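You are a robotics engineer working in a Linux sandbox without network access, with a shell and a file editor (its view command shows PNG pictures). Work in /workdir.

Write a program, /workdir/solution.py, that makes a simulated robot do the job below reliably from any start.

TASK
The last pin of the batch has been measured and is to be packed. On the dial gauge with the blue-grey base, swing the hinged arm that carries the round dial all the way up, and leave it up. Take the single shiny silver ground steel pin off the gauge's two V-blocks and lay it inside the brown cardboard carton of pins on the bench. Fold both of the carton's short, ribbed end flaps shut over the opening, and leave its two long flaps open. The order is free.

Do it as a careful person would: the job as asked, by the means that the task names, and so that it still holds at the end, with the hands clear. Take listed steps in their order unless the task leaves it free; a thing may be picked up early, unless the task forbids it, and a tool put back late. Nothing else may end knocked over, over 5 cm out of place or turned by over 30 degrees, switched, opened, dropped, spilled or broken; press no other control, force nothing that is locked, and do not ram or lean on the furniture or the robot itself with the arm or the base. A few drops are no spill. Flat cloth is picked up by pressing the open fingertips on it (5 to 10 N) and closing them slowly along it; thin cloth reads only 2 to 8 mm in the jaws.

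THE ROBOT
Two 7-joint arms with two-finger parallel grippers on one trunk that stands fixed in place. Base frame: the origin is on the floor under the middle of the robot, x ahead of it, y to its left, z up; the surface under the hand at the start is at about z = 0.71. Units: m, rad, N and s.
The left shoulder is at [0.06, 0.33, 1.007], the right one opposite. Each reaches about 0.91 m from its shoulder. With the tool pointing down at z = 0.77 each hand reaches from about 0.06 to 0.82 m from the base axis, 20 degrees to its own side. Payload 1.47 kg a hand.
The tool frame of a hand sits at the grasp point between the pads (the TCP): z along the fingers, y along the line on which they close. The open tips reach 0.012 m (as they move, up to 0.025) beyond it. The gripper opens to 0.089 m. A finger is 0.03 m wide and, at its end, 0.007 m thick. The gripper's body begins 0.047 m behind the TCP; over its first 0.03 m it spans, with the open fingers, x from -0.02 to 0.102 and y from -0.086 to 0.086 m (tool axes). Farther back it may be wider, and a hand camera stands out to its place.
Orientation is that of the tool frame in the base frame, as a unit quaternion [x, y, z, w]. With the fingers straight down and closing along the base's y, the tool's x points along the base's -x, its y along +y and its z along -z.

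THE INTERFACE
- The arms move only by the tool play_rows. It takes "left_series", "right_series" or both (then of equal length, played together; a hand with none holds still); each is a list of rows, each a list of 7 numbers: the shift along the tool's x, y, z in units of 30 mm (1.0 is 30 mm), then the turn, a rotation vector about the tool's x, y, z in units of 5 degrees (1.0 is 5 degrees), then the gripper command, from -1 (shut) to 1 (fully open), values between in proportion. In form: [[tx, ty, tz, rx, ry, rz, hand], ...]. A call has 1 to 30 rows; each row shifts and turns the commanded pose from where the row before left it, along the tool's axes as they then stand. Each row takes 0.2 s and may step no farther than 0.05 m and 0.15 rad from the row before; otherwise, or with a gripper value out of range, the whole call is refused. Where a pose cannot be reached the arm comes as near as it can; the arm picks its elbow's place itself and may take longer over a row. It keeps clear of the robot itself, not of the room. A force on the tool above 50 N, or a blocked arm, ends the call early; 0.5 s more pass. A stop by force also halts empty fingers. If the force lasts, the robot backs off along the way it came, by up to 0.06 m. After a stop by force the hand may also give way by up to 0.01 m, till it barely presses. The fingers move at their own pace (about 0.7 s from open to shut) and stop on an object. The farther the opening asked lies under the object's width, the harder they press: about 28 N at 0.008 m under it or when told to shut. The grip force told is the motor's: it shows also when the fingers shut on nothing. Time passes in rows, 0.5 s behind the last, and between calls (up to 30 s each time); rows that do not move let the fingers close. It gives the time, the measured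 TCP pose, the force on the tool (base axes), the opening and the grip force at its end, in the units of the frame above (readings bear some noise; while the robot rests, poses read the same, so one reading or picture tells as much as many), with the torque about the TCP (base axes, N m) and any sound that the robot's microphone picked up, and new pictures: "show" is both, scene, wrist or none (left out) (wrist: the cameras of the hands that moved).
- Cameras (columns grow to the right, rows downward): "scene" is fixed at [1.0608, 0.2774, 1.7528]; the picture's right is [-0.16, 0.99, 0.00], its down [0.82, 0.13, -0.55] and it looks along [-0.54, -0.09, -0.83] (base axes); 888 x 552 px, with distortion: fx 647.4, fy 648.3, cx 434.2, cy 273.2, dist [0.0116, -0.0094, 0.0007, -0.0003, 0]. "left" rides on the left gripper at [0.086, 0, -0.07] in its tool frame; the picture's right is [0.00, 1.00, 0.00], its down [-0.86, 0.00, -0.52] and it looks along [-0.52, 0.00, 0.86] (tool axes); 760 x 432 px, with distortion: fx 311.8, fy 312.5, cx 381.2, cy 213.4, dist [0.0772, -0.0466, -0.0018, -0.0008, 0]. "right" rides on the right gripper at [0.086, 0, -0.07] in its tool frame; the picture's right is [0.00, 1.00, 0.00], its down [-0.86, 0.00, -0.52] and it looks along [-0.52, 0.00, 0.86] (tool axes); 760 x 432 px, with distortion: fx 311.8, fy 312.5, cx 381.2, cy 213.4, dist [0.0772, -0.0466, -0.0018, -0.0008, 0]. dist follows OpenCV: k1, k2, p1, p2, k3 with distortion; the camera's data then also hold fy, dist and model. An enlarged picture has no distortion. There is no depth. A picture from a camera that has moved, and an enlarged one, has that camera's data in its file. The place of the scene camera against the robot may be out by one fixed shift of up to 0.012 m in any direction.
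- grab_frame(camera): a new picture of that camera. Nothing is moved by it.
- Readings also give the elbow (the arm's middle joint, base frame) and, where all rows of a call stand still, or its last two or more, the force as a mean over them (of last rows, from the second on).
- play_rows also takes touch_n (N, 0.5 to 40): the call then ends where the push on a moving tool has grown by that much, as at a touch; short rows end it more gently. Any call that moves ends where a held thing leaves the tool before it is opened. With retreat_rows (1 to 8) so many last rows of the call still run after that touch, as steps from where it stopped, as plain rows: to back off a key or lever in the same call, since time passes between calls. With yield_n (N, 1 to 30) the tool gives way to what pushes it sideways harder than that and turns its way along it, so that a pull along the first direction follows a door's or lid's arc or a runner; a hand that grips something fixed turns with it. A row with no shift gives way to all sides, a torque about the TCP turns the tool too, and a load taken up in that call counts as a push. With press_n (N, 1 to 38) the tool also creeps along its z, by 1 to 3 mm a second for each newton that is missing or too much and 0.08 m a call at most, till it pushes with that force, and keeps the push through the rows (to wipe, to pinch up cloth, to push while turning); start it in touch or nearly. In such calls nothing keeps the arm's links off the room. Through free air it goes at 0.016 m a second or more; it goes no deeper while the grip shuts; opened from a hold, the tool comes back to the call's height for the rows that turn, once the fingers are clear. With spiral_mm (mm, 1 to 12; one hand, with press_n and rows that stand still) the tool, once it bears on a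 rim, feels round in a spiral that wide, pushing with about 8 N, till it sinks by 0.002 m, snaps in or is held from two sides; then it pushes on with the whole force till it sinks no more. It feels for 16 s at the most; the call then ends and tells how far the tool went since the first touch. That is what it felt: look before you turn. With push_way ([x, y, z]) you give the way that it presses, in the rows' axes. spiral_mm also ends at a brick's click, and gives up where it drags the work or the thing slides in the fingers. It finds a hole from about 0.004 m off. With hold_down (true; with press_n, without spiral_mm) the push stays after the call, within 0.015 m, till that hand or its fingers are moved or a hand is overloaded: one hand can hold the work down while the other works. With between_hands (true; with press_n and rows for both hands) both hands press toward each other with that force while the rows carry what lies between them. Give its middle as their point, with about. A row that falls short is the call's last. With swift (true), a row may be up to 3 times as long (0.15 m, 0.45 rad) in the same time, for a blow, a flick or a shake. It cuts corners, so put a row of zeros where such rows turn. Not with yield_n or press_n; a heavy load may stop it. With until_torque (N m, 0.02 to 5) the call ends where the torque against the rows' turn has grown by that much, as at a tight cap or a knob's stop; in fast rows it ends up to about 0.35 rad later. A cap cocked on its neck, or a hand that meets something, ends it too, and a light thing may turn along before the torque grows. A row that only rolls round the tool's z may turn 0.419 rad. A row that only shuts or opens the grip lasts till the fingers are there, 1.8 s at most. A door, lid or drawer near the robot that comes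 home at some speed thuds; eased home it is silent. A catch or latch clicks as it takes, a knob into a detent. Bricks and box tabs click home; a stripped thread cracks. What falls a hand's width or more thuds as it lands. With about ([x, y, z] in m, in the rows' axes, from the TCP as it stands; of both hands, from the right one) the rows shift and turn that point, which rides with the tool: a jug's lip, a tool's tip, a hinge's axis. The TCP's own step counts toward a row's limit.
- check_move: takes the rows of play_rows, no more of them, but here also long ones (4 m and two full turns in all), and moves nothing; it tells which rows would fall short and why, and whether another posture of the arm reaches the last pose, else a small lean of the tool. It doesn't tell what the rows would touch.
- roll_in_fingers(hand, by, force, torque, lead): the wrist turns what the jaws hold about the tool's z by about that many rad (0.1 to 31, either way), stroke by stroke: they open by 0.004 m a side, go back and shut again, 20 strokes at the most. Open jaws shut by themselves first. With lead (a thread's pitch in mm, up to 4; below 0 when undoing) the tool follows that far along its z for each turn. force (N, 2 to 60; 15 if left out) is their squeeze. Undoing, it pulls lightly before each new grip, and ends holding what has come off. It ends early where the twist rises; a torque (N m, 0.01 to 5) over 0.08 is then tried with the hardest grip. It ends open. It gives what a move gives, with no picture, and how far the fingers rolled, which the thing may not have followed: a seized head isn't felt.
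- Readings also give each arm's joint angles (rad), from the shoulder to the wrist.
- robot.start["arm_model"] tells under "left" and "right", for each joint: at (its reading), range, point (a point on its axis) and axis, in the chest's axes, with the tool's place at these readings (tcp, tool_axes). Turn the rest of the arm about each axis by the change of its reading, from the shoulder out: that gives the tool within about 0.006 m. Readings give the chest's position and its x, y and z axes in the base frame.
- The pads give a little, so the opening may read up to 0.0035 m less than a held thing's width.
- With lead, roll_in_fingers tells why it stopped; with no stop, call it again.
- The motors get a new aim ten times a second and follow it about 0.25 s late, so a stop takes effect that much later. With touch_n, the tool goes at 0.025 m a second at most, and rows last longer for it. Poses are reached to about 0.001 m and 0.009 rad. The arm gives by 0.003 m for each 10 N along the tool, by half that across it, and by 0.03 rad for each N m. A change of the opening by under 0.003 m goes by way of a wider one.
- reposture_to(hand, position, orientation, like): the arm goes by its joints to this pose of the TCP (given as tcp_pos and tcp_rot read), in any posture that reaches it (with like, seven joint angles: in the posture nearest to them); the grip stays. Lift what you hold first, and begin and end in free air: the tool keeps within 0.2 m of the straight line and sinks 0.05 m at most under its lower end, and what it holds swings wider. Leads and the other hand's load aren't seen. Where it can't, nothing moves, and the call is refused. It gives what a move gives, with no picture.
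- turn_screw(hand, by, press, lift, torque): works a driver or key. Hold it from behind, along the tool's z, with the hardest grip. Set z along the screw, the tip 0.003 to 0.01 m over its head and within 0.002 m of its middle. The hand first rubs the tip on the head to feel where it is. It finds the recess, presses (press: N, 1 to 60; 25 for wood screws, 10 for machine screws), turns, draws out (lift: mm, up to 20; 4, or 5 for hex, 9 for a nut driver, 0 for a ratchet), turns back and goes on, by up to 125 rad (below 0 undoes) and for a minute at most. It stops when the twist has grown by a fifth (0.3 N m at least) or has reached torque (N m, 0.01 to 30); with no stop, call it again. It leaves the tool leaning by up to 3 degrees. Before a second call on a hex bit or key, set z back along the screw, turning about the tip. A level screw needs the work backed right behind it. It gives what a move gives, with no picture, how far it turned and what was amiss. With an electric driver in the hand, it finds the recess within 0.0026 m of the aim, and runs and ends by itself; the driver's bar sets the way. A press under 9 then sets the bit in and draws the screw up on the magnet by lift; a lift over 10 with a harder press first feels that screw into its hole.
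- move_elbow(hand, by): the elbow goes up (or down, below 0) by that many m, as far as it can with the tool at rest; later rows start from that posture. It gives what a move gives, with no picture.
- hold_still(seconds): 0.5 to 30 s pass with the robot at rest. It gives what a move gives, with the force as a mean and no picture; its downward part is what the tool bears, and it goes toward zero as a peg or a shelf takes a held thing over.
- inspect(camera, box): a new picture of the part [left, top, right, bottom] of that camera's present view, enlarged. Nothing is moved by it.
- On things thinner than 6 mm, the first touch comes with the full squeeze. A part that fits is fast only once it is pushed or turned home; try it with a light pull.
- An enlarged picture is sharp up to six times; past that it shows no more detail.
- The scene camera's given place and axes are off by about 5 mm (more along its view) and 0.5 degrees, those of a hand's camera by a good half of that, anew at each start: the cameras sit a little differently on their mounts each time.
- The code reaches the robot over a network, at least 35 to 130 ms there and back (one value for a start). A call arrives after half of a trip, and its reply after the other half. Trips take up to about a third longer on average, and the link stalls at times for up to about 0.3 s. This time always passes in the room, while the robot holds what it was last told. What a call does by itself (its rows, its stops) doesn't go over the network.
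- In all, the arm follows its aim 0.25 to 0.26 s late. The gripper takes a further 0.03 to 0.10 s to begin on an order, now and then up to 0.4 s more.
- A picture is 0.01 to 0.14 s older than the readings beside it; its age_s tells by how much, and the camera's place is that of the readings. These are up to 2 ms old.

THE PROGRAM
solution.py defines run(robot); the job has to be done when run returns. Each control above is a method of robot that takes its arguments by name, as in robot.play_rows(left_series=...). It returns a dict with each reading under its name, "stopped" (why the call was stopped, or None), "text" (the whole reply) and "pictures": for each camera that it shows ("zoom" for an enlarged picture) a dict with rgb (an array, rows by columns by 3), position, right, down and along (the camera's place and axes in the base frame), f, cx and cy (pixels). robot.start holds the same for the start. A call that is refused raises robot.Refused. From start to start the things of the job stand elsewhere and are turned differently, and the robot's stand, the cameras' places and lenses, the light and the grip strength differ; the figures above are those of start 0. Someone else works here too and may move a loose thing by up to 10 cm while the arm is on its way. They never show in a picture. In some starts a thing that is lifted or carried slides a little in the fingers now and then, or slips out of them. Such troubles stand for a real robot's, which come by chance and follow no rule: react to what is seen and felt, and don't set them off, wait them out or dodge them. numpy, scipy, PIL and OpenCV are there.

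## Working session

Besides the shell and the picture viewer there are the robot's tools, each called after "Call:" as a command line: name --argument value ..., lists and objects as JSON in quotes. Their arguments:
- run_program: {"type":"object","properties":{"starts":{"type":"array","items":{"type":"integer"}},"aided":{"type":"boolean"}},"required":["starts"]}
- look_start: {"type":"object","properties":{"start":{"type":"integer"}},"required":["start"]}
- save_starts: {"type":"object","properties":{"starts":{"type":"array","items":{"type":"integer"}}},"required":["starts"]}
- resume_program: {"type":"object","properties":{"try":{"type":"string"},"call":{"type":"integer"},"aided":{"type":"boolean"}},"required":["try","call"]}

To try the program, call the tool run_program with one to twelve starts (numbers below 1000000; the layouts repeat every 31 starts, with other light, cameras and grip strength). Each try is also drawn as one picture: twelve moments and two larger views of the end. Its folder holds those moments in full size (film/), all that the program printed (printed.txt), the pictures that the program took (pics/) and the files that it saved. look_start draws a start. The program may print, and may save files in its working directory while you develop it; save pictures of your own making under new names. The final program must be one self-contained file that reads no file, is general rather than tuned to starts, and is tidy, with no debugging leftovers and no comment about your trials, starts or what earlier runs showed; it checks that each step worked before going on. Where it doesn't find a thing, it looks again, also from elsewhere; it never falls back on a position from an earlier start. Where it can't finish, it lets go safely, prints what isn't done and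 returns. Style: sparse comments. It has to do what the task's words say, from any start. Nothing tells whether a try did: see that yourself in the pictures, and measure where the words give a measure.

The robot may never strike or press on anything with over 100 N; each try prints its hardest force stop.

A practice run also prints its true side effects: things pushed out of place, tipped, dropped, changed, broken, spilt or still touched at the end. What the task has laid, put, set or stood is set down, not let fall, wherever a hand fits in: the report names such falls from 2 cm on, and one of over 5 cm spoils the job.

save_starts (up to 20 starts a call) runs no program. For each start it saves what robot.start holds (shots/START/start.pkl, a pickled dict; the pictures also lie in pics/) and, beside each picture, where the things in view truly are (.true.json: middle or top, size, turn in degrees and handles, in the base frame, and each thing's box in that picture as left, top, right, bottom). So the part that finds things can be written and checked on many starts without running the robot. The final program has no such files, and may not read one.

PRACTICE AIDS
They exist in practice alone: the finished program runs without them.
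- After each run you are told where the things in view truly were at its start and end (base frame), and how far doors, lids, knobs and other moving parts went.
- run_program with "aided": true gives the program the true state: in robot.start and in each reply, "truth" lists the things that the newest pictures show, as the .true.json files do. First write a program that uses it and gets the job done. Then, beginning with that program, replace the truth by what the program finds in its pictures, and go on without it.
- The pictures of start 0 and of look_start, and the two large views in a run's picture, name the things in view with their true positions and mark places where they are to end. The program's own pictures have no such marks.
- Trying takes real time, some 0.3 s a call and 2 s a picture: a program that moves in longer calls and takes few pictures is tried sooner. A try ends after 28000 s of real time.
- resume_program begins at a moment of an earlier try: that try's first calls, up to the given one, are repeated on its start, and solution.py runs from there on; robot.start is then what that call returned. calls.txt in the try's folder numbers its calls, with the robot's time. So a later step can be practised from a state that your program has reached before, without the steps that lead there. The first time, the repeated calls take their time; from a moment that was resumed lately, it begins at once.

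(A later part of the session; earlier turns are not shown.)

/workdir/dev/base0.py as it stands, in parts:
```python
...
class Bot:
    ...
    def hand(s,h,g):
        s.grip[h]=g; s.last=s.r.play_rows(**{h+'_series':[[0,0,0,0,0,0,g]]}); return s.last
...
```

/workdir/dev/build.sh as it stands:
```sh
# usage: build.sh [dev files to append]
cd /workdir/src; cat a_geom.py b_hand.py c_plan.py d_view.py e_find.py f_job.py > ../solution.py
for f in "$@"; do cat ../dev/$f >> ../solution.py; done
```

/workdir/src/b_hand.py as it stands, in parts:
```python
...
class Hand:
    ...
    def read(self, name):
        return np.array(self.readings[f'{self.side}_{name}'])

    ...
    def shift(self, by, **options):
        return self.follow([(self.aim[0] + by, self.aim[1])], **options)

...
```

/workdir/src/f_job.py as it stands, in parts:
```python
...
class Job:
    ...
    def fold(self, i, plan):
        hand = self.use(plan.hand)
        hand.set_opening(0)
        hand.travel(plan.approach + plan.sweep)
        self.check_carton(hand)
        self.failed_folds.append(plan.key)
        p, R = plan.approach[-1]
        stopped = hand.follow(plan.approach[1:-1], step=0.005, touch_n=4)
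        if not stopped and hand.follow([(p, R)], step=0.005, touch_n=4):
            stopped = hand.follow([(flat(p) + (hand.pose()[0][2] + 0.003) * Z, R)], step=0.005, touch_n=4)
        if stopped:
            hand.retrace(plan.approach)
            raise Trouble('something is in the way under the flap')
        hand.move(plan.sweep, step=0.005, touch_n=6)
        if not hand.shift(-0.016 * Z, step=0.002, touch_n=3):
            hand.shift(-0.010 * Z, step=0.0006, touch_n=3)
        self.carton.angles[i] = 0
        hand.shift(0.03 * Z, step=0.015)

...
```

View /workdir/runs/010_start0/film.png

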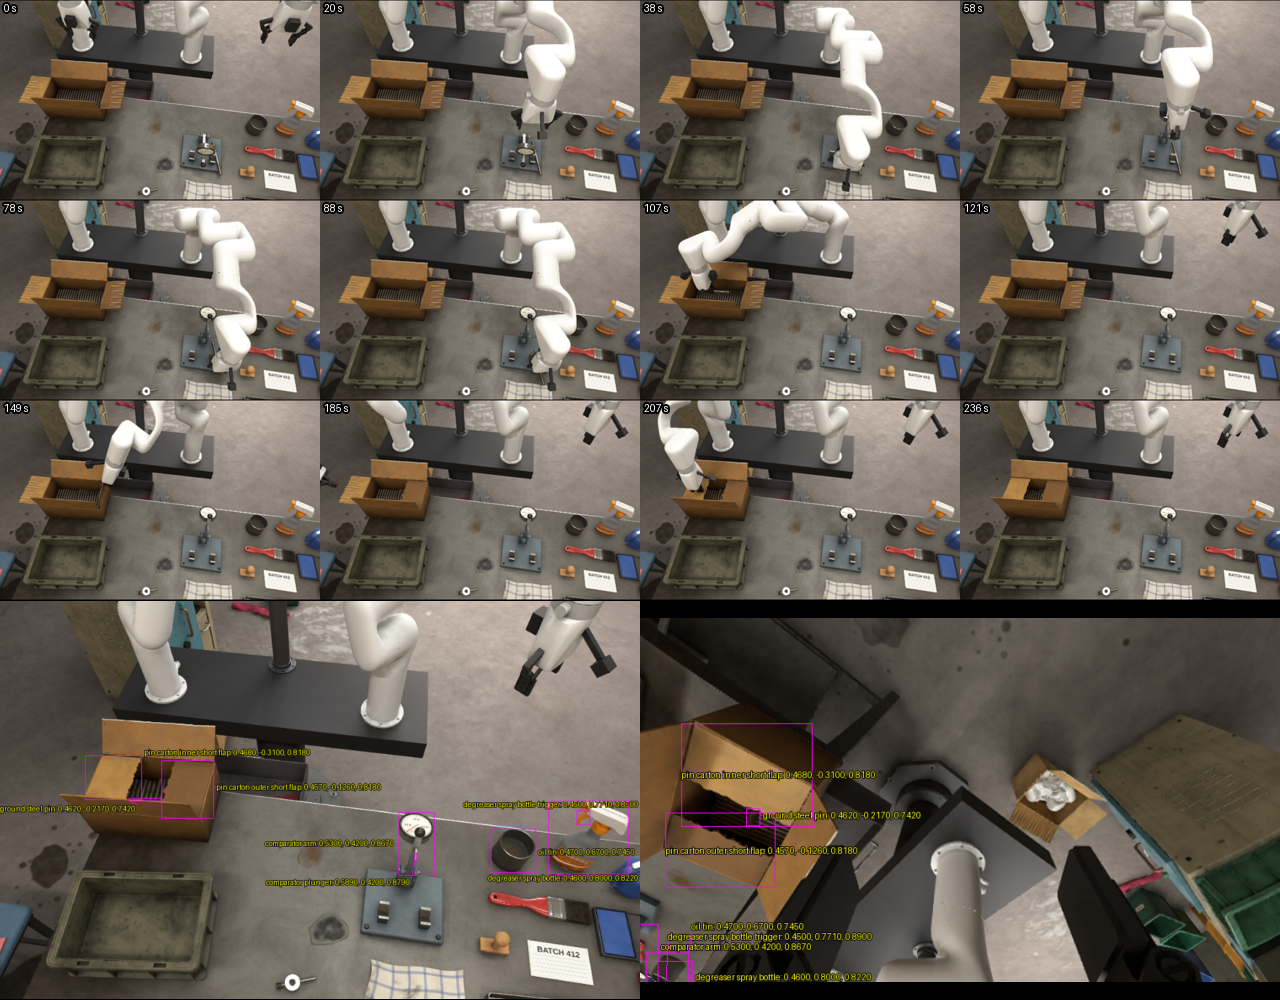

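```bash
cd /workdir; df -h . | tail -1; python3 - <<'E'
def sub(f,a,b):
    s=open(f).read(); assert s.count(a)==1,(f,a,s.count(a)); open(f,'w').write(s.replace(a,b))
sub('src/f_job.py','''        if not hand.shift(-0.016 * Z, step=0.002, touch_n=3):
            hand.shift(-0.010 * Z, step=0.0006, touch_n=3)
''','''        if not hand.shift(-0.010 * Z, step=0.002, touch_n=3):
            hand.shift(-0.015 * Z, step=0.0005, touch_n=3)
''')
E
sh dev/build.sh trace.py
cat > dev/summ.sh <<'E'
# short summary of run dirs
for r in "$@"; do echo "== $r: $(grep -c thud $r/out.txt) thuds; $(tail -1 $r/out.txt); shares $(grep -E 'read_carton|check_carton' $r/out.txt | sed -E 's/.*\), 0?([0-9.]{3}).*/\1/' | tr '\n' ' ')"; grep -E "Trouble|Traceback|Error|Not done|survey|search_pin|set_down|None$" $r/out.txt | grep -v 'find_pin -> None' ; done
E
```

```text
/dev/vda        252G  2.2G   80G   3% /
```

Call:
run_program --starts '[64,65,67,68,69,70,73,74,75,76,77,83]'

```text
start 64: the program ran to its end; ended at 249 s after 116 calls; force stops 0; side effects: none; picture: runs/011_start64/film.png
truly, at the start (base frame, m): comparator arm middle [0.668, 0.37, 0.833], turned to -0.0 degrees (shut 0.0, open 100.0); ground steel pin middle [0.613, 0.365, 0.802], turned -88.0 degrees; pin carton top [0.551, -0.222, 0.714], turned -88.0 degrees; pin carton outer short flap middle [0.542, -0.027, 0.827], turned to 170.0 degrees (shut 0.0, open 140.0); pin carton inner short flap middle [0.559, -0.418, 0.819], turned to 178.0 degrees (shut 0.0, open 140.0); pin carton taped flap middle [0.434, -0.227, 0.853], turned to 136.0 degrees (shut 0.0, open 140.0); pin carton plain flap middle [0.643, -0.218, 0.866], turned to 99.0 degrees (shut 0.0, open 140.0); pin carton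 middle [0.551, -0.222, 0.765], turned -88.0 degrees; unground steel pin middle [0.544, -0.21, 0.73], turned 6.0 degrees; unground steel pin middle [0.544, -0.198, 0.73], turned 6.0 degrees; unground steel pin middle [0.544, -0.185, 0.73], turned 6.0 degrees; unground steel pin middle [0.542, -0.161, 0.73], turned 6.0 degrees; unground steel pin middle [0.546, -0.173, 0.73], turned 6.0 degrees; unground steel pin middle [0.546, -0.222, 0.73], turned 6.0 degrees; unground steel pin middle [0.541, -0.148, 0.73], turned 6.0 degrees; unground steel pin middle [0.546, -0.235, 0.73], turned 6.0 degrees
truly, at the end (base frame, m): comparator arm middle [0.53, 0.37, 0.867], turned to 100.0 degrees (shut 0.0, open 100.0); ground steel pin middle [0.55, -0.202, 0.742], turned 92.0 degrees; pin carton outer short flap middle [0.547, -0.13, 0.818], turned to -0.0 degrees (shut 0.0, open 140.0); pin carton inner short flap middle [0.555, -0.315, 0.818], turned to -0.0 degrees (shut 0.0, open 140.0); degreaser spray bottle trigger middle [0.45, 0.721, 0.89], turned to -0.0 degrees (shut 0.0, open 20.0); degreaser spray bottle middle [0.46, 0.75, 0.822], turned 70.0 degrees; comparator needle middle [0.524, 0.362, 0.878], turned to -135.0 degrees (shut -140.0, open 140.0); oil tin middle [0.47, 0.62, 0.745], turned -90.0 degrees
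truly, parts that move: comparator arm turns from 0 (shut) to 100 (open) degrees: -0 at the start, -0 to 100 on the way, 100 at the end; pin carton outer short flap turns from 0 (shut) to 140 (open) degrees: 170 at the start, -0 to 170.1 on the way, -0 at the end; pin carton inner short flap turns from 0 (shut) to 140 (open) degrees: 178 at the start, -0 to 178.5 on the way, -0 at the end; pin carton taped flap turns from 0 (shut) to 140 (open) degrees: 136 at the start, 136 to 136.8 on the way, 136.8 at the end; pin carton plain flap turns from 0 (shut) to 140 (open) degrees: 99 at the start, 99 to 99.2 on the way, 99.2 at the end; comparator needle turns from -140 (shut) to 140 (open) degrees: -135 at the start, -135.1 to -135 on the way, -135 at the end; comparator plunger slides from 0 (shut) to 5 (open) mm: -0 at the start, -0 to -0 on the way, -0 at the end; driving dog screw turns from 0 (shut) to 450 (open) degrees: 0 at the start, 0 to 0 on the way, 0 at the end
Trouble: the pin is not where it was.
Done: arm up, pin packed, short flaps shut.

start 65: the program ran to its end; ended at 242 s after 109 calls; force stops 0; side effects: none; picture: runs/011_start65/film.png
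truly, at the start (base frame, m): comparator arm middle [0.668, 0.32, 0.833], turned to -0.0 degrees (shut 0.0, open 100.0); ground steel pin middle [0.628, 0.354, 0.738], turned -96.0 degrees; pin carton top [0.546, -0.145, 0.714], turned -87.0 degrees; pin carton outer short flap middle [0.537, 0.05, 0.826], turned to 170.2 degrees (shut 0.0, open 140.0); pin carton inner short flap middle [0.555, -0.341, 0.819], turned to 178.2 degrees (shut 0.0, open 140.0); pin carton taped flap middle [0.428, -0.15, 0.852], turned to 136.2 degrees (shut 0.0, open 140.0); degreaser spray bottle trigger middle [0.45, 0.671, 0.89], turned to -0.0 degrees (shut 0.0, open 20.0); pin carton plain flap middle [0.638, -0.141, 0.866], turned to 99.0 degrees (shut 0.0, open 140.0); degreaser spray bottle middle [0.46, 0.7, 0.822], turned 70.0 degrees; pin carton middle [0.546, -0.145, 0.765], turned -87.0 degrees; unground steel pin middle [0.539, -0.133, 0.73], turned 7.0 degrees; unground steel pin middle [0.541, -0.145, 0.73], turned 7.0 degrees; unground steel pin middle [0.541, -0.158, 0.73], turned 7.0 degrees; unground steel pin middle [0.539, -0.121, 0.73], turned 7.0 degrees; unground steel pin middle [0.539, -0.108, 0.73], turned 7.0 degrees; unground steel pin middle [0.541, -0.096, 0.73], turned 7.0 degrees
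truly, at the end (base frame, m): comparator arm middle [0.53, 0.32, 0.867], turned to 100.0 degrees (shut 0.0, open 100.0); ground steel pin middle [0.546, -0.147, 0.742], turned 93.0 degrees; pin carton outer short flap middle [0.542, -0.053, 0.818], turned to -0.0 degrees (shut 0.0, open 140.0); pin carton inner short flap middle [0.55, -0.238, 0.818], turned to -0.0 degrees (shut 0.0, open 140.0); degreaser spray bottle trigger middle [0.45, 0.671, 0.89], turned to -0.0 degrees (shut 0.0, open 20.0); degreaser spray bottle middle [0.46, 0.7, 0.822], turned 70.0 degrees; oil tin middle [0.47, 0.57, 0.745], turned -90.0 degrees; comparator needle middle [0.524, 0.312, 0.878], turned to -135.0 degrees (shut -140.0, open 140.0)
truly, parts that move: comparator arm turns from 0 (shut) to 100 (open) degrees: -0 at the start, -0 to 100 on the way, 100 at the end; pin carton outer short flap turns from 0 (shut) to 140 (open) degrees: 170.2 at the start, -0 to 170.3 on the way, -0 at the end; pin carton inner short flap turns from 0 (shut) to 140 (open) degrees: 178.2 at the start, -0 to 178.6 on the way, -0 at the end; pin carton taped flap turns from 0 (shut) to 140 (open) degrees: 136.2 at the start, 136.2 to 136.9 on the way, 136.9 at the end; degreaser spray bottle trigger turns from 0 (shut) to 20 (open) degrees: -0 at the start, -0 to -0 on the way, -0 at the end; pin carton plain flap turns from 0 (shut) to 140 (open) degrees: 99 at the start, 99 to 99.2 on the way, 99.2 at the end; driving dog screw turns from 0 (shut) to 450 (open) degrees: 0 at the start, 0 to 0 on the way, 0 at the end; comparator needle turns from -140 (shut) to 140 (open) degrees: -135 at the start, -135 to -135 on the way, -135 at the end
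Done: arm up, pin packed, short flaps shut.

start 67: the program ran to its end; ended at 271 s after 120 calls; force stops 0; side effects: none; picture: runs/011_start67/film.png
truly, at the start (base frame, m): comparator arm middle [0.618, 0.47, 0.833], turned to -0.0 degrees (shut 0.0, open 100.0); ground steel pin middle [0.655, 0.47, 0.738], turned -90.0 degrees; pin carton top [0.494, -0.074, 0.714], turned -90.0 degrees; pin carton outer short flap middle [0.495, 0.122, 0.826], turned to 170.2 degrees (shut 0.0, open 140.0); pin carton inner short flap middle [0.493, -0.271, 0.819], turned to 178.2 degrees (shut 0.0, open 140.0); pin carton taped flap middle [0.376, -0.073, 0.852], turned to 136.2 degrees (shut 0.0, open 140.0); degreaser spray bottle trigger middle [0.4, 0.821, 0.89], turned to -0.0 degrees (shut 0.0, open 20.0); pin carton plain flap middle [0.586, -0.075, 0.866], turned to 99.0 degrees (shut 0.0, open 140.0); degreaser spray bottle middle [0.41, 0.85, 0.822], turned 70.0 degrees; oil tin middle [0.42, 0.72, 0.745], turned -90.0 degrees; pin carton middle [0.494, -0.074, 0.765], turned -90.0 degrees; unground steel pin middle [0.487, -0.062, 0.73], turned 4.0 degrees; unground steel pin middle [0.488, -0.049, 0.73], turned 4.0 degrees; unground steel pin middle [0.489, -0.037, 0.73], turned 4.0 degrees; unground steel pin middle [0.489, -0.074, 0.73], turned 4.0 degrees; unground steel pin middle [0.491, -0.024, 0.73], turned 4.0 degrees
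truly, at the end (base frame, m): comparator arm middle [0.48, 0.47, 0.867], turned to 100.0 degrees (shut 0.0, open 100.0); ground steel pin middle [0.496, -0.069, 0.742], turned 90.0 degrees; pin carton outer short flap middle [0.494, 0.018, 0.818], turned to -0.0 degrees (shut 0.0, open 140.0); pin carton inner short flap middle [0.493, -0.167, 0.818], turned to -0.0 degrees (shut 0.0, open 140.0); degreaser spray bottle trigger middle [0.4, 0.821, 0.89], turned to -0.0 degrees (shut 0.0, open 20.0); comparator needle middle [0.474, 0.462, 0.878], turned to -135.0 degrees (shut -140.0, open 140.0); comparator plunger middle [0.539, 0.47, 0.879], slid to -0.0 (shut 0.0, open 0.005); oil tin middle [0.42, 0.72, 0.745], turned -90.0 degrees; degreaser spray bottle middle [0.41, 0.85, 0.822], turned 70.0 degrees
truly, parts that move: comparator arm turns from 0 (shut) to 100 (open) degrees: -0 at the start, -0 to 100 on the way, 100 at the end; pin carton outer short flap turns from 0 (shut) to 140 (open) degrees: 170.2 at the start, -0 to 170.3 on the way, -0 at the end; pin carton inner short flap turns from 0 (shut) to 140 (open) degrees: 178.2 at the start, -0 to 178.6 on the way, -0 at the end; pin carton taped flap turns from 0 (shut) to 140 (open) degrees: 136.2 at the start, 136.2 to 136.9 on the way, 136.9 at the end; degreaser spray bottle trigger turns from 0 (shut) to 20 (open) degrees: -0 at the start, -0 to -0 on the way, -0 at the end; pin carton plain flap turns from 0 (shut) to 140 (open) degrees: 99 at the start, 99 to 99.2 on the way, 99.2 at the end; comparator plunger slides from 0 (shut) to 5 (open) mm: -0 at the start, -0 to -0 on the way, -0 at the end; driving dog screw turns from 0 (shut) to 450 (open) degrees: 0 at the start, 0 to 0 on the way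, 0 at the end
Trouble: the gauge arm is not seen to be up.
Done: arm up, pin packed, short flaps shut.

start 68: the program ran to its end; ended at 438 s after 217 calls; force stops 0; side effects: none; picture: runs/011_start68/film.png
truly, at the start (base frame, m): comparator arm middle [0.618, 0.42, 0.833], turned to -0.0 degrees (shut 0.0, open 100.0); ground steel pin middle [0.613, 0.438, 0.738], turned 154.0 degrees; pin carton top [0.43, -0.067, 0.714], turned 92.0 degrees; pin carton outer short flap middle [0.438, -0.263, 0.826], turned to 170.2 degrees (shut 0.0, open 140.0); pin carton inner short flap middle [0.422, 0.129, 0.819], turned to 178.2 degrees (shut 0.0, open 140.0); degreaser spray bottle trigger middle [0.4, 0.771, 0.89], turned to -0.0 degrees (shut 0.0, open 20.0); pin carton plain flap middle [0.338, -0.071, 0.866], turned to 99.0 degrees (shut 0.0, open 140.0); degreaser spray bottle middle [0.41, 0.8, 0.822], turned 70.0 degrees; pin carton taped flap middle [0.548, -0.062, 0.852], turned to 136.2 degrees (shut 0.0, open 140.0); oil tin middle [0.42, 0.67, 0.745], turned -90.0 degrees; pin carton middle [0.43, -0.067, 0.765], turned 92.0 degrees; unground steel pin middle [0.435, -0.067, 0.73], turned -174.0 degrees; unground steel pin middle [0.437, -0.079, 0.73], turned -174.0 degrees; unground steel pin middle [0.435, -0.054, 0.73], turned -174.0 degrees; unground steel pin middle [0.437, -0.092, 0.73], turned -174.0 degrees; unground steel pin middle [0.437, -0.104, 0.73], turned -174.0 degrees
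truly, at the end (base frame, m): comparator arm middle [0.48, 0.42, 0.867], turned to 100.0 degrees (shut 0.0, open 100.0); pin carton outer short flap middle [0.434, -0.16, 0.818], turned to -0.0 degrees (shut 0.0, open 140.0); pin carton inner short flap middle [0.426, 0.025, 0.818], turned to -0.0 degrees (shut 0.0, open 140.0); degreaser spray bottle trigger middle [0.4, 0.771, 0.89], turned to -0.0 degrees (shut 0.0, open 20.0); comparator needle middle [0.474, 0.412, 0.878], turned to -135.0 degrees (shut -140.0, open 140.0); comparator plunger middle [0.539, 0.42, 0.879], slid to -0.0 (shut 0.0, open 0.005); degreaser spray bottle middle [0.41, 0.8, 0.822], turned 70.0 degrees; oil tin middle [0.42, 0.67, 0.745], turned -90.0 degrees
truly, parts that move: comparator arm turns from 0 (shut) to 100 (open) degrees: -0 at the start, -0 to 100 on the way, 100 at the end; pin carton outer short flap turns from 0 (shut) to 140 (open) degrees: 170.2 at the start, -0 to 170.3 on the way, -0 at the end; pin carton inner short flap turns from 0 (shut) to 140 (open) degrees: 178.2 at the start, -0 to 178.6 on the way, -0 at the end; degreaser spray bottle trigger turns from 0 (shut) to 20 (open) degrees: -0 at the start, -0 to -0 on the way, -0 at the end; pin carton plain flap turns from 0 (shut) to 140 (open) degrees: 99 at the start, 99 to 99.2 on the way, 99.2 at the end; pin carton taped flap turns from 0 (shut) to 140 (open) degrees: 136.2 at the start, 136.2 to 137.1 on the way, 137.1 at the end; comparator needle turns from -140 (shut) to 140 (open) degrees: -135 at the start, -135.1 to -135 on the way, -135 at the end; comparator plunger slides from 0 (shut) to 5 (open) mm: -0 at the start, -0 to -0 on the way, -0 at the end
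Trouble: a short flap is still open.
Trouble: a short flap is still open.
Trouble: a short flap is still open.
Trouble: a short flap is still open.
Trouble: a short flap is still open.
Trouble: a short flap is still open.
Not done: folding the short flaps.

start 69: the program ran to its end; ended at 273 s after 123 calls; force stops 0; side effects: none; picture: runs/011_start69/film.png
truly, at the start (base frame, m): comparator arm middle [0.718, 0.37, 0.833], turned to -0.0 degrees (shut 0.0, open 100.0); ground steel pin middle [0.673, 0.339, 0.738], turned -98.0 degrees; pin carton top [0.558, -0.169, 0.714], turned -102.0 degrees; pin carton outer short flap middle [0.599, 0.022, 0.826], turned to 170.2 degrees (shut 0.0, open 140.0); pin carton inner short flap middle [0.516, -0.361, 0.819], turned to 178.2 degrees (shut 0.0, open 140.0); degreaser spray bottle trigger middle [0.5, 0.721, 0.89], turned to -0.0 degrees (shut 0.0, open 20.0); pin carton taped flap middle [0.443, -0.144, 0.852], turned to 136.2 degrees (shut 0.0, open 140.0); degreaser spray bottle middle [0.51, 0.75, 0.822], turned 70.0 degrees; pin carton plain flap middle [0.648, -0.189, 0.866], turned to 99.0 degrees (shut 0.0, open 140.0); oil tin middle [0.52, 0.62, 0.745], turned -90.0 degrees; pin carton middle [0.558, -0.169, 0.765], turned -102.0 degrees
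truly, at the end (base frame, m): comparator arm middle [0.58, 0.37, 0.867], turned to 100.0 degrees (shut 0.0, open 100.0); ground steel pin middle [0.563, -0.147, 0.742], turned -102.0 degrees; pin carton outer short flap middle [0.578, -0.079, 0.818], turned to -0.0 degrees (shut 0.0, open 140.0); pin carton inner short flap middle [0.538, -0.26, 0.818], turned to -0.0 degrees (shut 0.0, open 140.0); degreaser spray bottle trigger middle [0.5, 0.721, 0.89], turned to -0.0 degrees (shut 0.0, open 20.0); degreaser spray bottle middle [0.51, 0.75, 0.822], turned 70.0 degrees; comparator needle middle [0.574, 0.362, 0.878], turned to -135.0 degrees (shut -140.0, open 140.0); oil tin middle [0.52, 0.62, 0.745], turned -90.0 degrees
truly, parts that move: comparator arm turns from 0 (shut) to 100 (open) degrees: -0 at the start, -0 to 100 on the way, 100 at the end; pin carton outer short flap turns from 0 (shut) to 140 (open) degrees: 170.2 at the start, -0 to 170.3 on the way, -0 at the end; pin carton inner short flap turns from 0 (shut) to 140 (open) degrees: 178.2 at the start, -0 to 178.6 on the way, -0 at the end; degreaser spray bottle trigger turns from 0 (shut) to 20 (open) degrees: -0 at the start, -0 to -0 on the way, -0 at the end; pin carton taped flap turns from 0 (shut) to 140 (open) degrees: 136.2 at the start, 136.2 to 137 on the way, 137 at the end; pin carton plain flap turns from 0 (shut) to 140 (open) degrees: 99 at the start, 99 to 99.2 on the way, 99.2 at the end; driving dog screw turns from 0 (shut) to 450 (open) degrees: 0 at the start, 0 to 0 on the way, 0 at the end; comparator plunger slides from 0 (shut) to 5 (open) mm: -0 at the start, -0 to -0 on the way, -0 at the end
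Trouble: the pin is not where it was.
Done: arm up, pin packed, short flaps shut.

start 70: the program ran to its end; ended at 227 s after 101 calls; force stops 0; side effects: none; picture: runs/011_start70/film.png
truly, at the start (base frame, m): comparator arm middle [0.618, 0.42, 0.833], turned to -0.0 degrees (shut 0.0, open 100.0); ground steel pin middle [0.59, 0.501, 0.738], turned -178.0 degrees; pin carton top [0.465, -0.197, 0.714], turned -90.0 degrees; pin carton outer short flap middle [0.465, -0.001, 0.826], turned to 170.2 degrees (shut 0.0, open 140.0); pin carton inner short flap middle [0.465, -0.393, 0.819], turned to 178.2 degrees (shut 0.0, open 140.0); pin carton taped flap middle [0.347, -0.197, 0.852], turned to 136.2 degrees (shut 0.0, open 140.0); pin carton plain flap middle [0.557, -0.197, 0.866], turned to 99.0 degrees (shut 0.0, open 140.0); degreaser spray bottle trigger middle [0.4, 0.771, 0.89], turned to -0.0 degrees (shut 0.0, open 20.0); pin carton middle [0.465, -0.197, 0.765], turned -90.0 degrees; unground steel pin middle [0.46, -0.16, 0.73], turned 4.0 degrees; unground steel pin middle [0.459, -0.172, 0.73], turned 4.0 degrees; unground steel pin middle [0.458, -0.135, 0.73], turned 4.0 degrees; unground steel pin middle [0.458, -0.185, 0.73], turned 4.0 degrees; unground steel pin middle [0.462, -0.147, 0.73], turned 4.0 degrees; unground steel pin middle [0.459, -0.123, 0.73], turned 4.0 degrees; unground steel pin middle [0.46, -0.197, 0.73], turned 4.0 degrees
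truly, at the end (base frame, m): comparator arm middle [0.48, 0.42, 0.867], turned to 100.0 degrees (shut 0.0, open 100.0); ground steel pin middle [0.467, -0.197, 0.742], turned 90.0 degrees; pin carton outer short flap middle [0.465, -0.104, 0.818], turned to -0.0 degrees (shut 0.0, open 140.0); pin carton inner short flap middle [0.465, -0.289, 0.818], turned to -0.0 degrees (shut 0.0, open 140.0); degreaser spray bottle trigger middle [0.4, 0.771, 0.89], turned to -0.0 degrees (shut 0.0, open 20.0); comparator needle middle [0.474, 0.412, 0.878], turned to -135.0 degrees (shut -140.0, open 140.0); comparator plunger middle [0.539, 0.42, 0.879], slid to -0.0 (shut 0.0, open 0.005); degreaser spray bottle middle [0.41, 0.8, 0.822], turned 70.0 degrees; oil tin middle [0.42, 0.67, 0.745], turned -90.0 degrees
truly, parts that move: comparator arm turns from 0 (shut) to 100 (open) degrees: -0 at the start, -0 to 100 on the way, 100 at the end; pin carton outer short flap turns from 0 (shut) to 140 (open) degrees: 170.2 at the start, -0 to 170.3 on the way, -0 at the end; pin carton inner short flap turns from 0 (shut) to 140 (open) degrees: 178.2 at the start, -0 to 178.6 on the way, -0 at the end; pin carton taped flap turns from 0 (shut) to 140 (open) degrees: 136.2 at the start, 136.2 to 137 on the way, 137 at the end; pin carton plain flap turns from 0 (shut) to 140 (open) degrees: 99 at the start, 99 to 99.2 on the way, 99.2 at the end; degreaser spray bottle trigger turns from 0 (shut) to 20 (open) degrees: -0 at the start, -0 to -0 on the way, -0 at the end; driving dog screw turns from 0 (shut) to 450 (open) degrees: 0 at the start, 0 to 0 on the way, 0 at the end; comparator plunger slides from 0 (shut) to 5 (open) mm: -0 at the start, -0 to -0 on the way, -0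 at the end
Done: arm up, pin packed, short flaps shut.

start 73: the program ran to its end; ended at 264 s after 119 calls; force stops 0; side effects: none; picture: runs/011_start73/film.png
truly, at the start (base frame, m): comparator arm middle [0.668, 0.37, 0.833], turned to -0.0 degrees (shut 0.0, open 100.0); ground steel pin middle [0.705, 0.37, 0.738], turned -90.0 degrees; pin carton top [0.517, -0.192, 0.714], turned 73.0 degrees; pin carton outer short flap middle [0.459, -0.379, 0.826], turned to 170.2 degrees (shut 0.0, open 140.0); pin carton inner short flap middle [0.575, -0.004, 0.819], turned to 178.2 degrees (shut 0.0, open 140.0); pin carton plain flap middle [0.429, -0.165, 0.866], turned to 99.0 degrees (shut 0.0, open 140.0); degreaser spray bottle trigger middle [0.45, 0.721, 0.89], turned to -0.0 degrees (shut 0.0, open 20.0); degreaser spray bottle middle [0.46, 0.75, 0.822], turned 70.0 degrees; pin carton taped flap middle [0.629, -0.227, 0.852], turned to 136.2 degrees (shut 0.0, open 140.0); pin carton middle [0.517, -0.192, 0.765], turned 73.0 degrees; oil tin middle [0.47, 0.62, 0.745], turned -90.0 degrees; unground steel pin middle [0.526, -0.182, 0.73], turned 167.0 degrees; unground steel pin middle [0.522, -0.194, 0.73], turned 167.0 degrees; unground steel pin middle [0.52, -0.206, 0.73], turned 167.0 degrees; unground steel pin middle [0.515, -0.217, 0.73], turned 167.0 degrees; unground steel pin middle [0.511, -0.229, 0.73], turned 167.0 degrees
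truly, at the end (base frame, m): comparator arm middle [0.53, 0.37, 0.867], turned to 100.0 degrees (shut 0.0, open 100.0); ground steel pin middle [0.517, -0.194, 0.742], turned 73.0 degrees; pin carton top [0.517, -0.192, 0.714], turned 73.0 degrees; pin carton outer short flap middle [0.49, -0.28, 0.818], turned to -0.0 degrees (shut 0.0, open 140.0); pin carton inner short flap middle [0.544, -0.104, 0.818], turned to -0.0 degrees (shut 0.0, open 140.0); degreaser spray bottle trigger middle [0.45, 0.721, 0.89], turned to -0.0 degrees (shut 0.0, open 20.0); degreaser spray bottle middle [0.46, 0.75, 0.822], turned 70.0 degrees; comparator needle middle [0.524, 0.362, 0.878], turned to -135.0 degrees (shut -140.0, open 140.0); oil tin middle [0.47, 0.62, 0.745], turned -90.0 degrees
truly, parts that move: comparator arm turns from 0 (shut) to 100 (open) degrees: -0 at the start, -0 to 100 on the way, 100 at the end; pin carton outer short flap turns from 0 (shut) to 140 (open) degrees: 170.2 at the start, -0 to 170.3 on the way, -0 at the end; pin carton inner short flap turns from 0 (shut) to 140 (open) degrees: 178.2 at the start, -0 to 178.6 on the way, -0 at the end; pin carton plain flap turns from 0 (shut) to 140 (open) degrees: 99 at the start, 99 to 99.2 on the way, 99.2 at the end; degreaser spray bottle trigger turns from 0 (shut) to 20 (open) degrees: -0 at the start, -0 to -0 on the way, -0 at the end; pin carton taped flap turns from 0 (shut) to 140 (open) degrees: 136.2 at the start, 136.2 to 136.9 on the way, 136.9 at the end; driving dog screw turns from 0 (shut) to 450 (open) degrees: 0 at the start, 0 to 0 on the way, 0 at the end; comparator needle turns from -140 (shut) to 140 (open) degrees: -135 at the start, -135.1 to -135 on the way, -135 at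 the end
Trouble: the gauge arm is not seen to be up.
Done: arm up, pin packed, short flaps shut.

start 74: the program ran to its end; ended at 288 s after 132 calls; force stops 0; side effects: none; picture: runs/011_start74/film.png
truly, at the start (base frame, m): comparator arm middle [0.668, 0.47, 0.833], turned to -0.0 degrees (shut 0.0, open 100.0); ground steel pin middle [0.705, 0.47, 0.738], turned -90.0 degrees; pin carton top [0.548, -0.065, 0.714], turned 93.0 degrees; pin carton outer short flap middle [0.559, -0.26, 0.826], turned to 170.2 degrees (shut 0.0, open 140.0); pin carton inner short flap middle [0.537, 0.131, 0.819], turned to 178.2 degrees (shut 0.0, open 140.0); pin carton plain flap middle [0.456, -0.07, 0.866], turned to 99.0 degrees (shut 0.0, open 140.0); degreaser spray bottle trigger middle [0.45, 0.821, 0.89], turned to -0.0 degrees (shut 0.0, open 20.0); pin carton taped flap middle [0.665, -0.058, 0.852], turned to 136.2 degrees (shut 0.0, open 140.0); pin carton middle [0.548, -0.065, 0.765], turned 93.0 degrees; degreaser spray bottle middle [0.46, 0.85, 0.822], turned 70.0 degrees; oil tin middle [0.47, 0.72, 0.745], turned -90.0 degrees; unground steel pin middle [0.553, -0.065, 0.73], turned -173.0 degrees; unground steel pin middle [0.553, -0.052, 0.73], turned -173.0 degrees; unground steel pin middle [0.555, -0.077, 0.73], turned -173.0 degrees; unground steel pin middle [0.555, -0.089, 0.73], turned -173.0 degrees; unground steel pin middle [0.555, -0.102, 0.73], turned -173.0 degrees
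truly, at the end (base frame, m): comparator arm middle [0.668, 0.47, 0.833], turned to -0.0 degrees (shut 0.0, open 100.0); ground steel pin middle [0.705, 0.47, 0.738], turned -90.0 degrees; pin carton top [0.548, -0.065, 0.714], turned 93.0 degrees; pin carton outer short flap middle [0.559, -0.26, 0.826], turned to 170.2 degrees (shut 0.0, open 140.0); pin carton inner short flap middle [0.537, 0.131, 0.819], turned to 178.2 degrees (shut 0.0, open 140.0); degreaser spray bottle trigger middle [0.45, 0.821, 0.89], turned to -0.0 degrees (shut 0.0, open 20.0); oil tin middle [0.47, 0.72, 0.745], turned -90.0 degrees; degreaser spray bottle middle [0.46, 0.85, 0.822], turned 70.0 degrees
truly, parts that move: comparator arm turns from 0 (shut) to 100 (open) degrees: -0 at the start, -0 to 100 on the way, -0 at the end; pin carton outer short flap turns from 0 (shut) to 140 (open) degrees: 170.2 at the start, 170.2 to 170.2 on the way, 170.2 at the end; pin carton inner short flap turns from 0 (shut) to 140 (open) degrees: 178.2 at the start, 178.2 to 178.2 on the way, 178.2 at the end; pin carton plain flap turns from 0 (shut) to 140 (open) degrees: 99 at the start, 99 to 99 on the way, 99 at the end; degreaser spray bottle trigger turns from 0 (shut) to 20 (open) degrees: -0 at the start, -0 to -0 on the way, -0 at the end; pin carton taped flap turns from 0 (shut) to 140 (open) degrees: 136.2 at the start, 136.2 to 136.2 on the way, 136.2 at the end; comparator plunger slides from 0 (shut) to 5 (open) mm: -0 at the start, -0 to -0 on the way, -0 at the end; driving dog screw turns from 0 (shut) to 450 (open) degrees: 0 at the start, 0 to 0 on the way, 0 at the end
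Trouble: the gauge arm is not seen to be up.
Trouble: the gauge arm is not seen to be up.
Trouble: the gauge arm is not seen to be up.
Trouble: there is no room to grip the pin.
Trouble: there is no room to grip the pin.
Trouble: there is no room to grip the pin.
Trouble: there is no room to grip the pin.
Trouble: there is no room to grip the pin.
Trouble: there is no room to grip the pin.
Trouble: there is no room to grip the pin.
Trouble: the pin is not where it was.
Not done: raising the gauge arm, packing the pin, folding the short flaps.

start 75: the program ran to its end; ended at 238 s after 101 calls; force stops 0; side effects: none; picture: runs/011_start75/film.png
truly, at the start (base frame, m): comparator arm middle [0.668, 0.37, 0.833], turned to -0.0 degrees (shut 0.0, open 100.0); ground steel pin middle [0.666, 0.367, 0.738], turned 41.0 degrees; pin carton top [0.534, -0.189, 0.714], turned -91.0 degrees; pin carton outer short flap middle [0.537, 0.007, 0.826], turned to 170.2 degrees (shut 0.0, open 140.0); pin carton inner short flap middle [0.531, -0.386, 0.819], turned to 178.2 degrees (shut 0.0, open 140.0); pin carton taped flap middle [0.416, -0.187, 0.852], turned to 136.2 degrees (shut 0.0, open 140.0); degreaser spray bottle trigger middle [0.45, 0.721, 0.89], turned to -0.0 degrees (shut 0.0, open 20.0); pin carton plain flap middle [0.626, -0.191, 0.866], turned to 99.0 degrees (shut 0.0, open 140.0); degreaser spray bottle middle [0.46, 0.75, 0.822], turned 70.0 degrees; oil tin middle [0.47, 0.62, 0.745], turned -90.0 degrees; pin carton middle [0.534, -0.189, 0.765], turned -91.0 degrees; unground steel pin middle [0.527, -0.177, 0.73], turned 3.0 degrees; unground steel pin middle [0.529, -0.164, 0.73], turned 3.0 degrees; unground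 steel pin middle [0.529, -0.152, 0.73], turned 3.0 degrees; unground steel pin middle [0.528, -0.127, 0.73], turned 3.0 degrees; unground steel pin middle [0.529, -0.189, 0.73], turned 3.0 degrees
truly, at the end (base frame, m): comparator arm middle [0.53, 0.37, 0.867], turned to 100.0 degrees (shut 0.0, open 100.0); ground steel pin middle [0.536, -0.168, 0.742], turned -91.0 degrees; pin carton outer short flap middle [0.535, -0.097, 0.818], turned to -0.0 degrees (shut 0.0, open 140.0); pin carton inner short flap middle [0.532, -0.282, 0.818], turned to -0.0 degrees (shut 0.0, open 140.0); degreaser spray bottle trigger middle [0.45, 0.721, 0.89], turned to -0.0 degrees (shut 0.0, open 20.0); degreaser spray bottle middle [0.46, 0.75, 0.822], turned 70.0 degrees; comparator needle middle [0.524, 0.362, 0.878], turned to -135.0 degrees (shut -140.0, open 140.0); oil tin middle [0.47, 0.62, 0.745], turned -90.0 degrees
truly, parts that move: comparator arm turns from 0 (shut) to 100 (open) degrees: -0 at the start, -0 to 100 on the way, 100 at the end; pin carton outer short flap turns from 0 (shut) to 140 (open) degrees: 170.2 at the start, -0 to 170.3 on the way, -0 at the end; pin carton inner short flap turns from 0 (shut) to 140 (open) degrees: 178.2 at the start, -0 to 178.6 on the way, -0 at the end; pin carton taped flap turns from 0 (shut) to 140 (open) degrees: 136.2 at the start, 136.2 to 136.9 on the way, 136.9 at the end; degreaser spray bottle trigger turns from 0 (shut) to 20 (open) degrees: -0 at the start, -0 to -0 on the way, -0 at the end; pin carton plain flap turns from 0 (shut) to 140 (open) degrees: 99 at the start, 99 to 99.2 on the way, 99.2 at the end; comparator needle turns from -140 (shut) to 140 (open) degrees: -135 at the start, -135.1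 to -135 on the way, -135 at the end; comparator plunger slides from 0 (shut) to 5 (open) mm: -0 at the start, -0 to -0 on the way, -0 at the end
Done: arm up, pin packed, short flaps shut.

start 76: the program ran to its end; ended at 265 s after 122 calls; force stops 0; side effects: none; picture: runs/011_start76/film.png
truly, at the start (base frame, m): comparator arm middle [0.618, 0.42, 0.833], turned to -0.0 degrees (shut 0.0, open 100.0); ground steel pin middle [0.655, 0.42, 0.738], turned -90.0 degrees; pin carton top [0.449, -0.188, 0.714], turned 107.0 degrees; pin carton outer short flap middle [0.507, -0.375, 0.827], turned to 170.2 degrees (shut 0.0, open 140.0); pin carton inner short flap middle [0.391, 0.0, 0.819], turned to 178.2 degrees (shut 0.0, open 140.0); pin carton plain flap middle [0.361, -0.215, 0.866], turned to 99.0 degrees (shut 0.0, open 140.0); degreaser spray bottle trigger middle [0.4, 0.771, 0.89], turned to -0.0 degrees (shut 0.0, open 20.0); pin carton taped flap middle [0.561, -0.153, 0.852], turned to 136.2 degrees (shut 0.0, open 140.0); pin carton middle [0.449, -0.188, 0.765], turned 107.0 degrees; unground steel pin middle [0.45, -0.174, 0.73], turned -159.0 degrees; unground steel pin middle [0.454, -0.186, 0.73], turned -159.0 degrees; unground steel pin middle [0.43, -0.11, 0.72], turned -159.0 degrees; unground steel pin middle [0.433, -0.122, 0.72], turned -159.0 degrees; unground steel pin middle [0.428, -0.097, 0.72], turned -159.0 degrees; unground steel pin middle [0.423, -0.086, 0.72], turned -159.0 degrees; unground steel pin middle [0.438, -0.133, 0.72], turned -159.0 degrees
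truly, at the end (base frame, m): comparator arm middle [0.48, 0.42, 0.867], turned to 100.0 degrees (shut 0.0, open 100.0); ground steel pin middle [0.45, -0.19, 0.742], turned 108.0 degrees; pin carton top [0.449, -0.188, 0.714], turned 107.0 degrees; pin carton outer short flap middle [0.476, -0.276, 0.818], turned to -0.0 degrees (shut 0.0, open 140.0); pin carton inner short flap middle [0.422, -0.1, 0.818], turned to -0.0 degrees (shut 0.0, open 140.0); degreaser spray bottle trigger middle [0.4, 0.771, 0.89], turned to -0.0 degrees (shut 0.0, open 20.0); comparator needle middle [0.474, 0.412, 0.878], turned to -135.0 degrees (shut -140.0, open 140.0); comparator plunger middle [0.539, 0.42, 0.879], slid to -0.0 (shut 0.0, open 0.005); degreaser spray bottle middle [0.41, 0.8, 0.822], turned 70.0 degrees; oil tin middle [0.42, 0.67, 0.745], turned -90.0 degrees
truly, parts that move: comparator arm turns from 0 (shut) to 100 (open) degrees: -0 at the start, -0 to 100 on the way, 100 at the end; pin carton outer short flap turns from 0 (shut) to 140 (open) degrees: 170.2 at the start, -0 to 170.3 on the way, -0 at the end; pin carton inner short flap turns from 0 (shut) to 140 (open) degrees: 178.2 at the start, -0 to 178.6 on the way, -0 at the end; pin carton plain flap turns from 0 (shut) to 140 (open) degrees: 99 at the start, 99 to 99.2 on the way, 99.2 at the end; degreaser spray bottle trigger turns from 0 (shut) to 20 (open) degrees: -0 at the start, -0 to -0 on the way, -0 at the end; pin carton taped flap turns from 0 (shut) to 140 (open) degrees: 136.2 at the start, 136.2 to 137 on the way, 137 at the end; driving dog screw turns from 0 (shut) to 450 (open) degrees: 0 at the start, 0 to 0 on the way, 0 at the end; comparator plunger slides from 0 (shut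) to 5 (open) mm: -0 at the start, -0 to -0 on the way, -0 at the end
Trouble: a short flap is still open.
Done: arm up, pin packed, short flaps shut.

start 77: the program ran to its end; ended at 231 s after 101 calls; force stops 0; side effects: none; picture: runs/011_start77/film.png
truly, at the start (base frame, m): comparator arm middle [0.668, 0.42, 0.833], turned to -0.0 degrees (shut 0.0, open 100.0); ground steel pin middle [0.705, 0.42, 0.738], turned -90.0 degrees; pin carton top [0.509, -0.06, 0.714], turned -80.0 degrees; pin carton outer short flap middle [0.473, 0.132, 0.826], turned to 170.2 degrees (shut 0.0, open 140.0); pin carton inner short flap middle [0.545, -0.253, 0.819], turned to 178.2 degrees (shut 0.0, open 140.0); pin carton taped flap middle [0.393, -0.082, 0.852], turned to 136.2 degrees (shut 0.0, open 140.0); degreaser spray bottle trigger middle [0.45, 0.771, 0.89], turned to -0.0 degrees (shut 0.0, open 20.0); pin carton plain flap middle [0.6, -0.043, 0.866], turned to 99.0 degrees (shut 0.0, open 140.0); degreaser spray bottle middle [0.46, 0.8, 0.822], turned 70.0 degrees; oil tin middle [0.47, 0.67, 0.745], turned -90.0 degrees; pin carton middle [0.509, -0.06, 0.765], turned -80.0 degrees; unground steel pin middle [0.506, -0.074, 0.73], turned 14.0 degrees; unground steel pin middle [0.504, -0.061, 0.73], turned 14.0 degrees; unground steel pin middle [0.5, -0.049, 0.73], turned 14.0 degrees; unground steel pin middle [0.499, -0.037, 0.73], turned 14.0 degrees; unground steel pin middle [0.497, -0.024, 0.73], turned 14.0 degrees
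truly, at the end (base frame, m): comparator arm middle [0.53, 0.42, 0.867], turned to 100.0 degrees (shut 0.0, open 100.0); ground steel pin middle [0.509, -0.057, 0.742], turned 101.0 degrees; pin carton outer short flap middle [0.492, 0.031, 0.818], turned to -0.0 degrees (shut 0.0, open 140.0); pin carton inner short flap middle [0.526, -0.151, 0.818], turned to -0.0 degrees (shut 0.0, open 140.0); degreaser spray bottle trigger middle [0.45, 0.771, 0.89], turned to -0.0 degrees (shut 0.0, open 20.0); comparator needle middle [0.524, 0.412, 0.878], turned to -135.0 degrees (shut -140.0, open 140.0); degreaser spray bottle middle [0.46, 0.8, 0.822], turned 70.0 degrees; comparator plunger middle [0.589, 0.42, 0.879], slid to -0.0 (shut 0.0, open 0.005); oil tin middle [0.47, 0.67, 0.745], turned -90.0 degrees
truly, parts that move: comparator arm turns from 0 (shut) to 100 (open) degrees: -0 at the start, -0 to 100 on the way, 100 at the end; pin carton outer short flap turns from 0 (shut) to 140 (open) degrees: 170.2 at the start, -0 to 170.3 on the way, -0 at the end; pin carton inner short flap turns from 0 (shut) to 140 (open) degrees: 178.2 at the start, -0 to 178.6 on the way, -0 at the end; pin carton taped flap turns from 0 (shut) to 140 (open) degrees: 136.2 at the start, 136.2 to 136.9 on the way, 136.9 at the end; degreaser spray bottle trigger turns from 0 (shut) to 20 (open) degrees: -0 at the start, -0 to -0 on the way, -0 at the end; pin carton plain flap turns from 0 (shut) to 140 (open) degrees: 99 at the start, 99 to 99.2 on the way, 99.2 at the end; driving dog screw turns from 0 (shut) to 450 (open) degrees: 0 at the start, 0 to 0 on the way, 0 at the end; comparator plunger slides from 0 (shut) to 5 (open) mm: -0 at the start, -0 to -0 on the way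, -0 at the end
Done: arm up, pin packed, short flaps shut.

start 83: the program ran to its end; ended at 534 s after 233 calls; force stops 0; side effects: none; picture: runs/011_start83/film.png
truly, at the start (base frame, m): comparator arm middle [0.818, 0.47, 0.833], turned to -0.0 degrees (shut 0.0, open 100.0); ground steel pin middle [0.766, 0.447, 0.738], turned -100.0 degrees; pin carton top [0.649, -0.167, 0.714], turned -77.0 degrees; pin carton outer short flap middle [0.605, 0.024, 0.826], turned to 170.2 degrees (shut 0.0, open 140.0); pin carton inner short flap middle [0.693, -0.358, 0.819], turned to 178.2 degrees (shut 0.0, open 140.0); pin carton taped flap middle [0.534, -0.194, 0.852], turned to 136.2 degrees (shut 0.0, open 140.0); degreaser spray bottle trigger middle [0.6, 0.821, 0.89], turned to -0.0 degrees (shut 0.0, open 20.0); pin carton plain flap middle [0.739, -0.146, 0.866], turned to 99.0 degrees (shut 0.0, open 140.0)
truly, at the end (base frame, m): comparator arm middle [0.68, 0.47, 0.867], turned to 100.0 degrees (shut 0.0, open 100.0); ground steel pin middle [0.638, -0.13, 0.742], turned -77.0 degrees; pin carton outer short flap middle [0.628, -0.077, 0.818], turned to -0.0 degrees (shut 0.0, open 140.0); pin carton inner short flap middle [0.67, -0.257, 0.818], turned to -0.0 degrees (shut 0.0, open 140.0); degreaser spray bottle trigger middle [0.6, 0.821, 0.89], turned to -0.0 degrees (shut 0.0, open 20.0)
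truly, parts that move: comparator arm turns from 0 (shut) to 100 (open) degrees: -0 at the start, -0 to 100 on the way, 100 at the end; pin carton outer short flap turns from 0 (shut) to 140 (open) degrees: 170.2 at the start, -0 to 170.3 on the way, -0 at the end; pin carton inner short flap turns from 0 (shut) to 140 (open) degrees: 178.2 at the start, -0 to 178.6 on the way, -0 at the end; pin carton taped flap turns from 0 (shut) to 140 (open) degrees: 136.2 at the start, 136.2 to 136.9 on the way, 136.9 at the end; degreaser spray bottle trigger turns from 0 (shut) to 20 (open) degrees: -0 at the start, -0 to -0 on the way, -0 at the end; pin carton plain flap turns from 0 (shut) to 140 (open) degrees: 99 at the start, 99 to 99.2 on the way, 99.2 at the end; driving dog screw turns from 0 (shut) to 450 (open) degrees: 0 at the start, 0 to 0 on the way, 0 at the end; comparator plunger slides from 0 (shut) to 5 (open) mm: -0 at the start, -0 to -0 on the way, -0 at the end
Trouble: the pin is not where it was.
Trouble: the pin is not where it was.
Trouble: the pin is not where it was.
Done: arm up, pin packed, short flaps shut.
```

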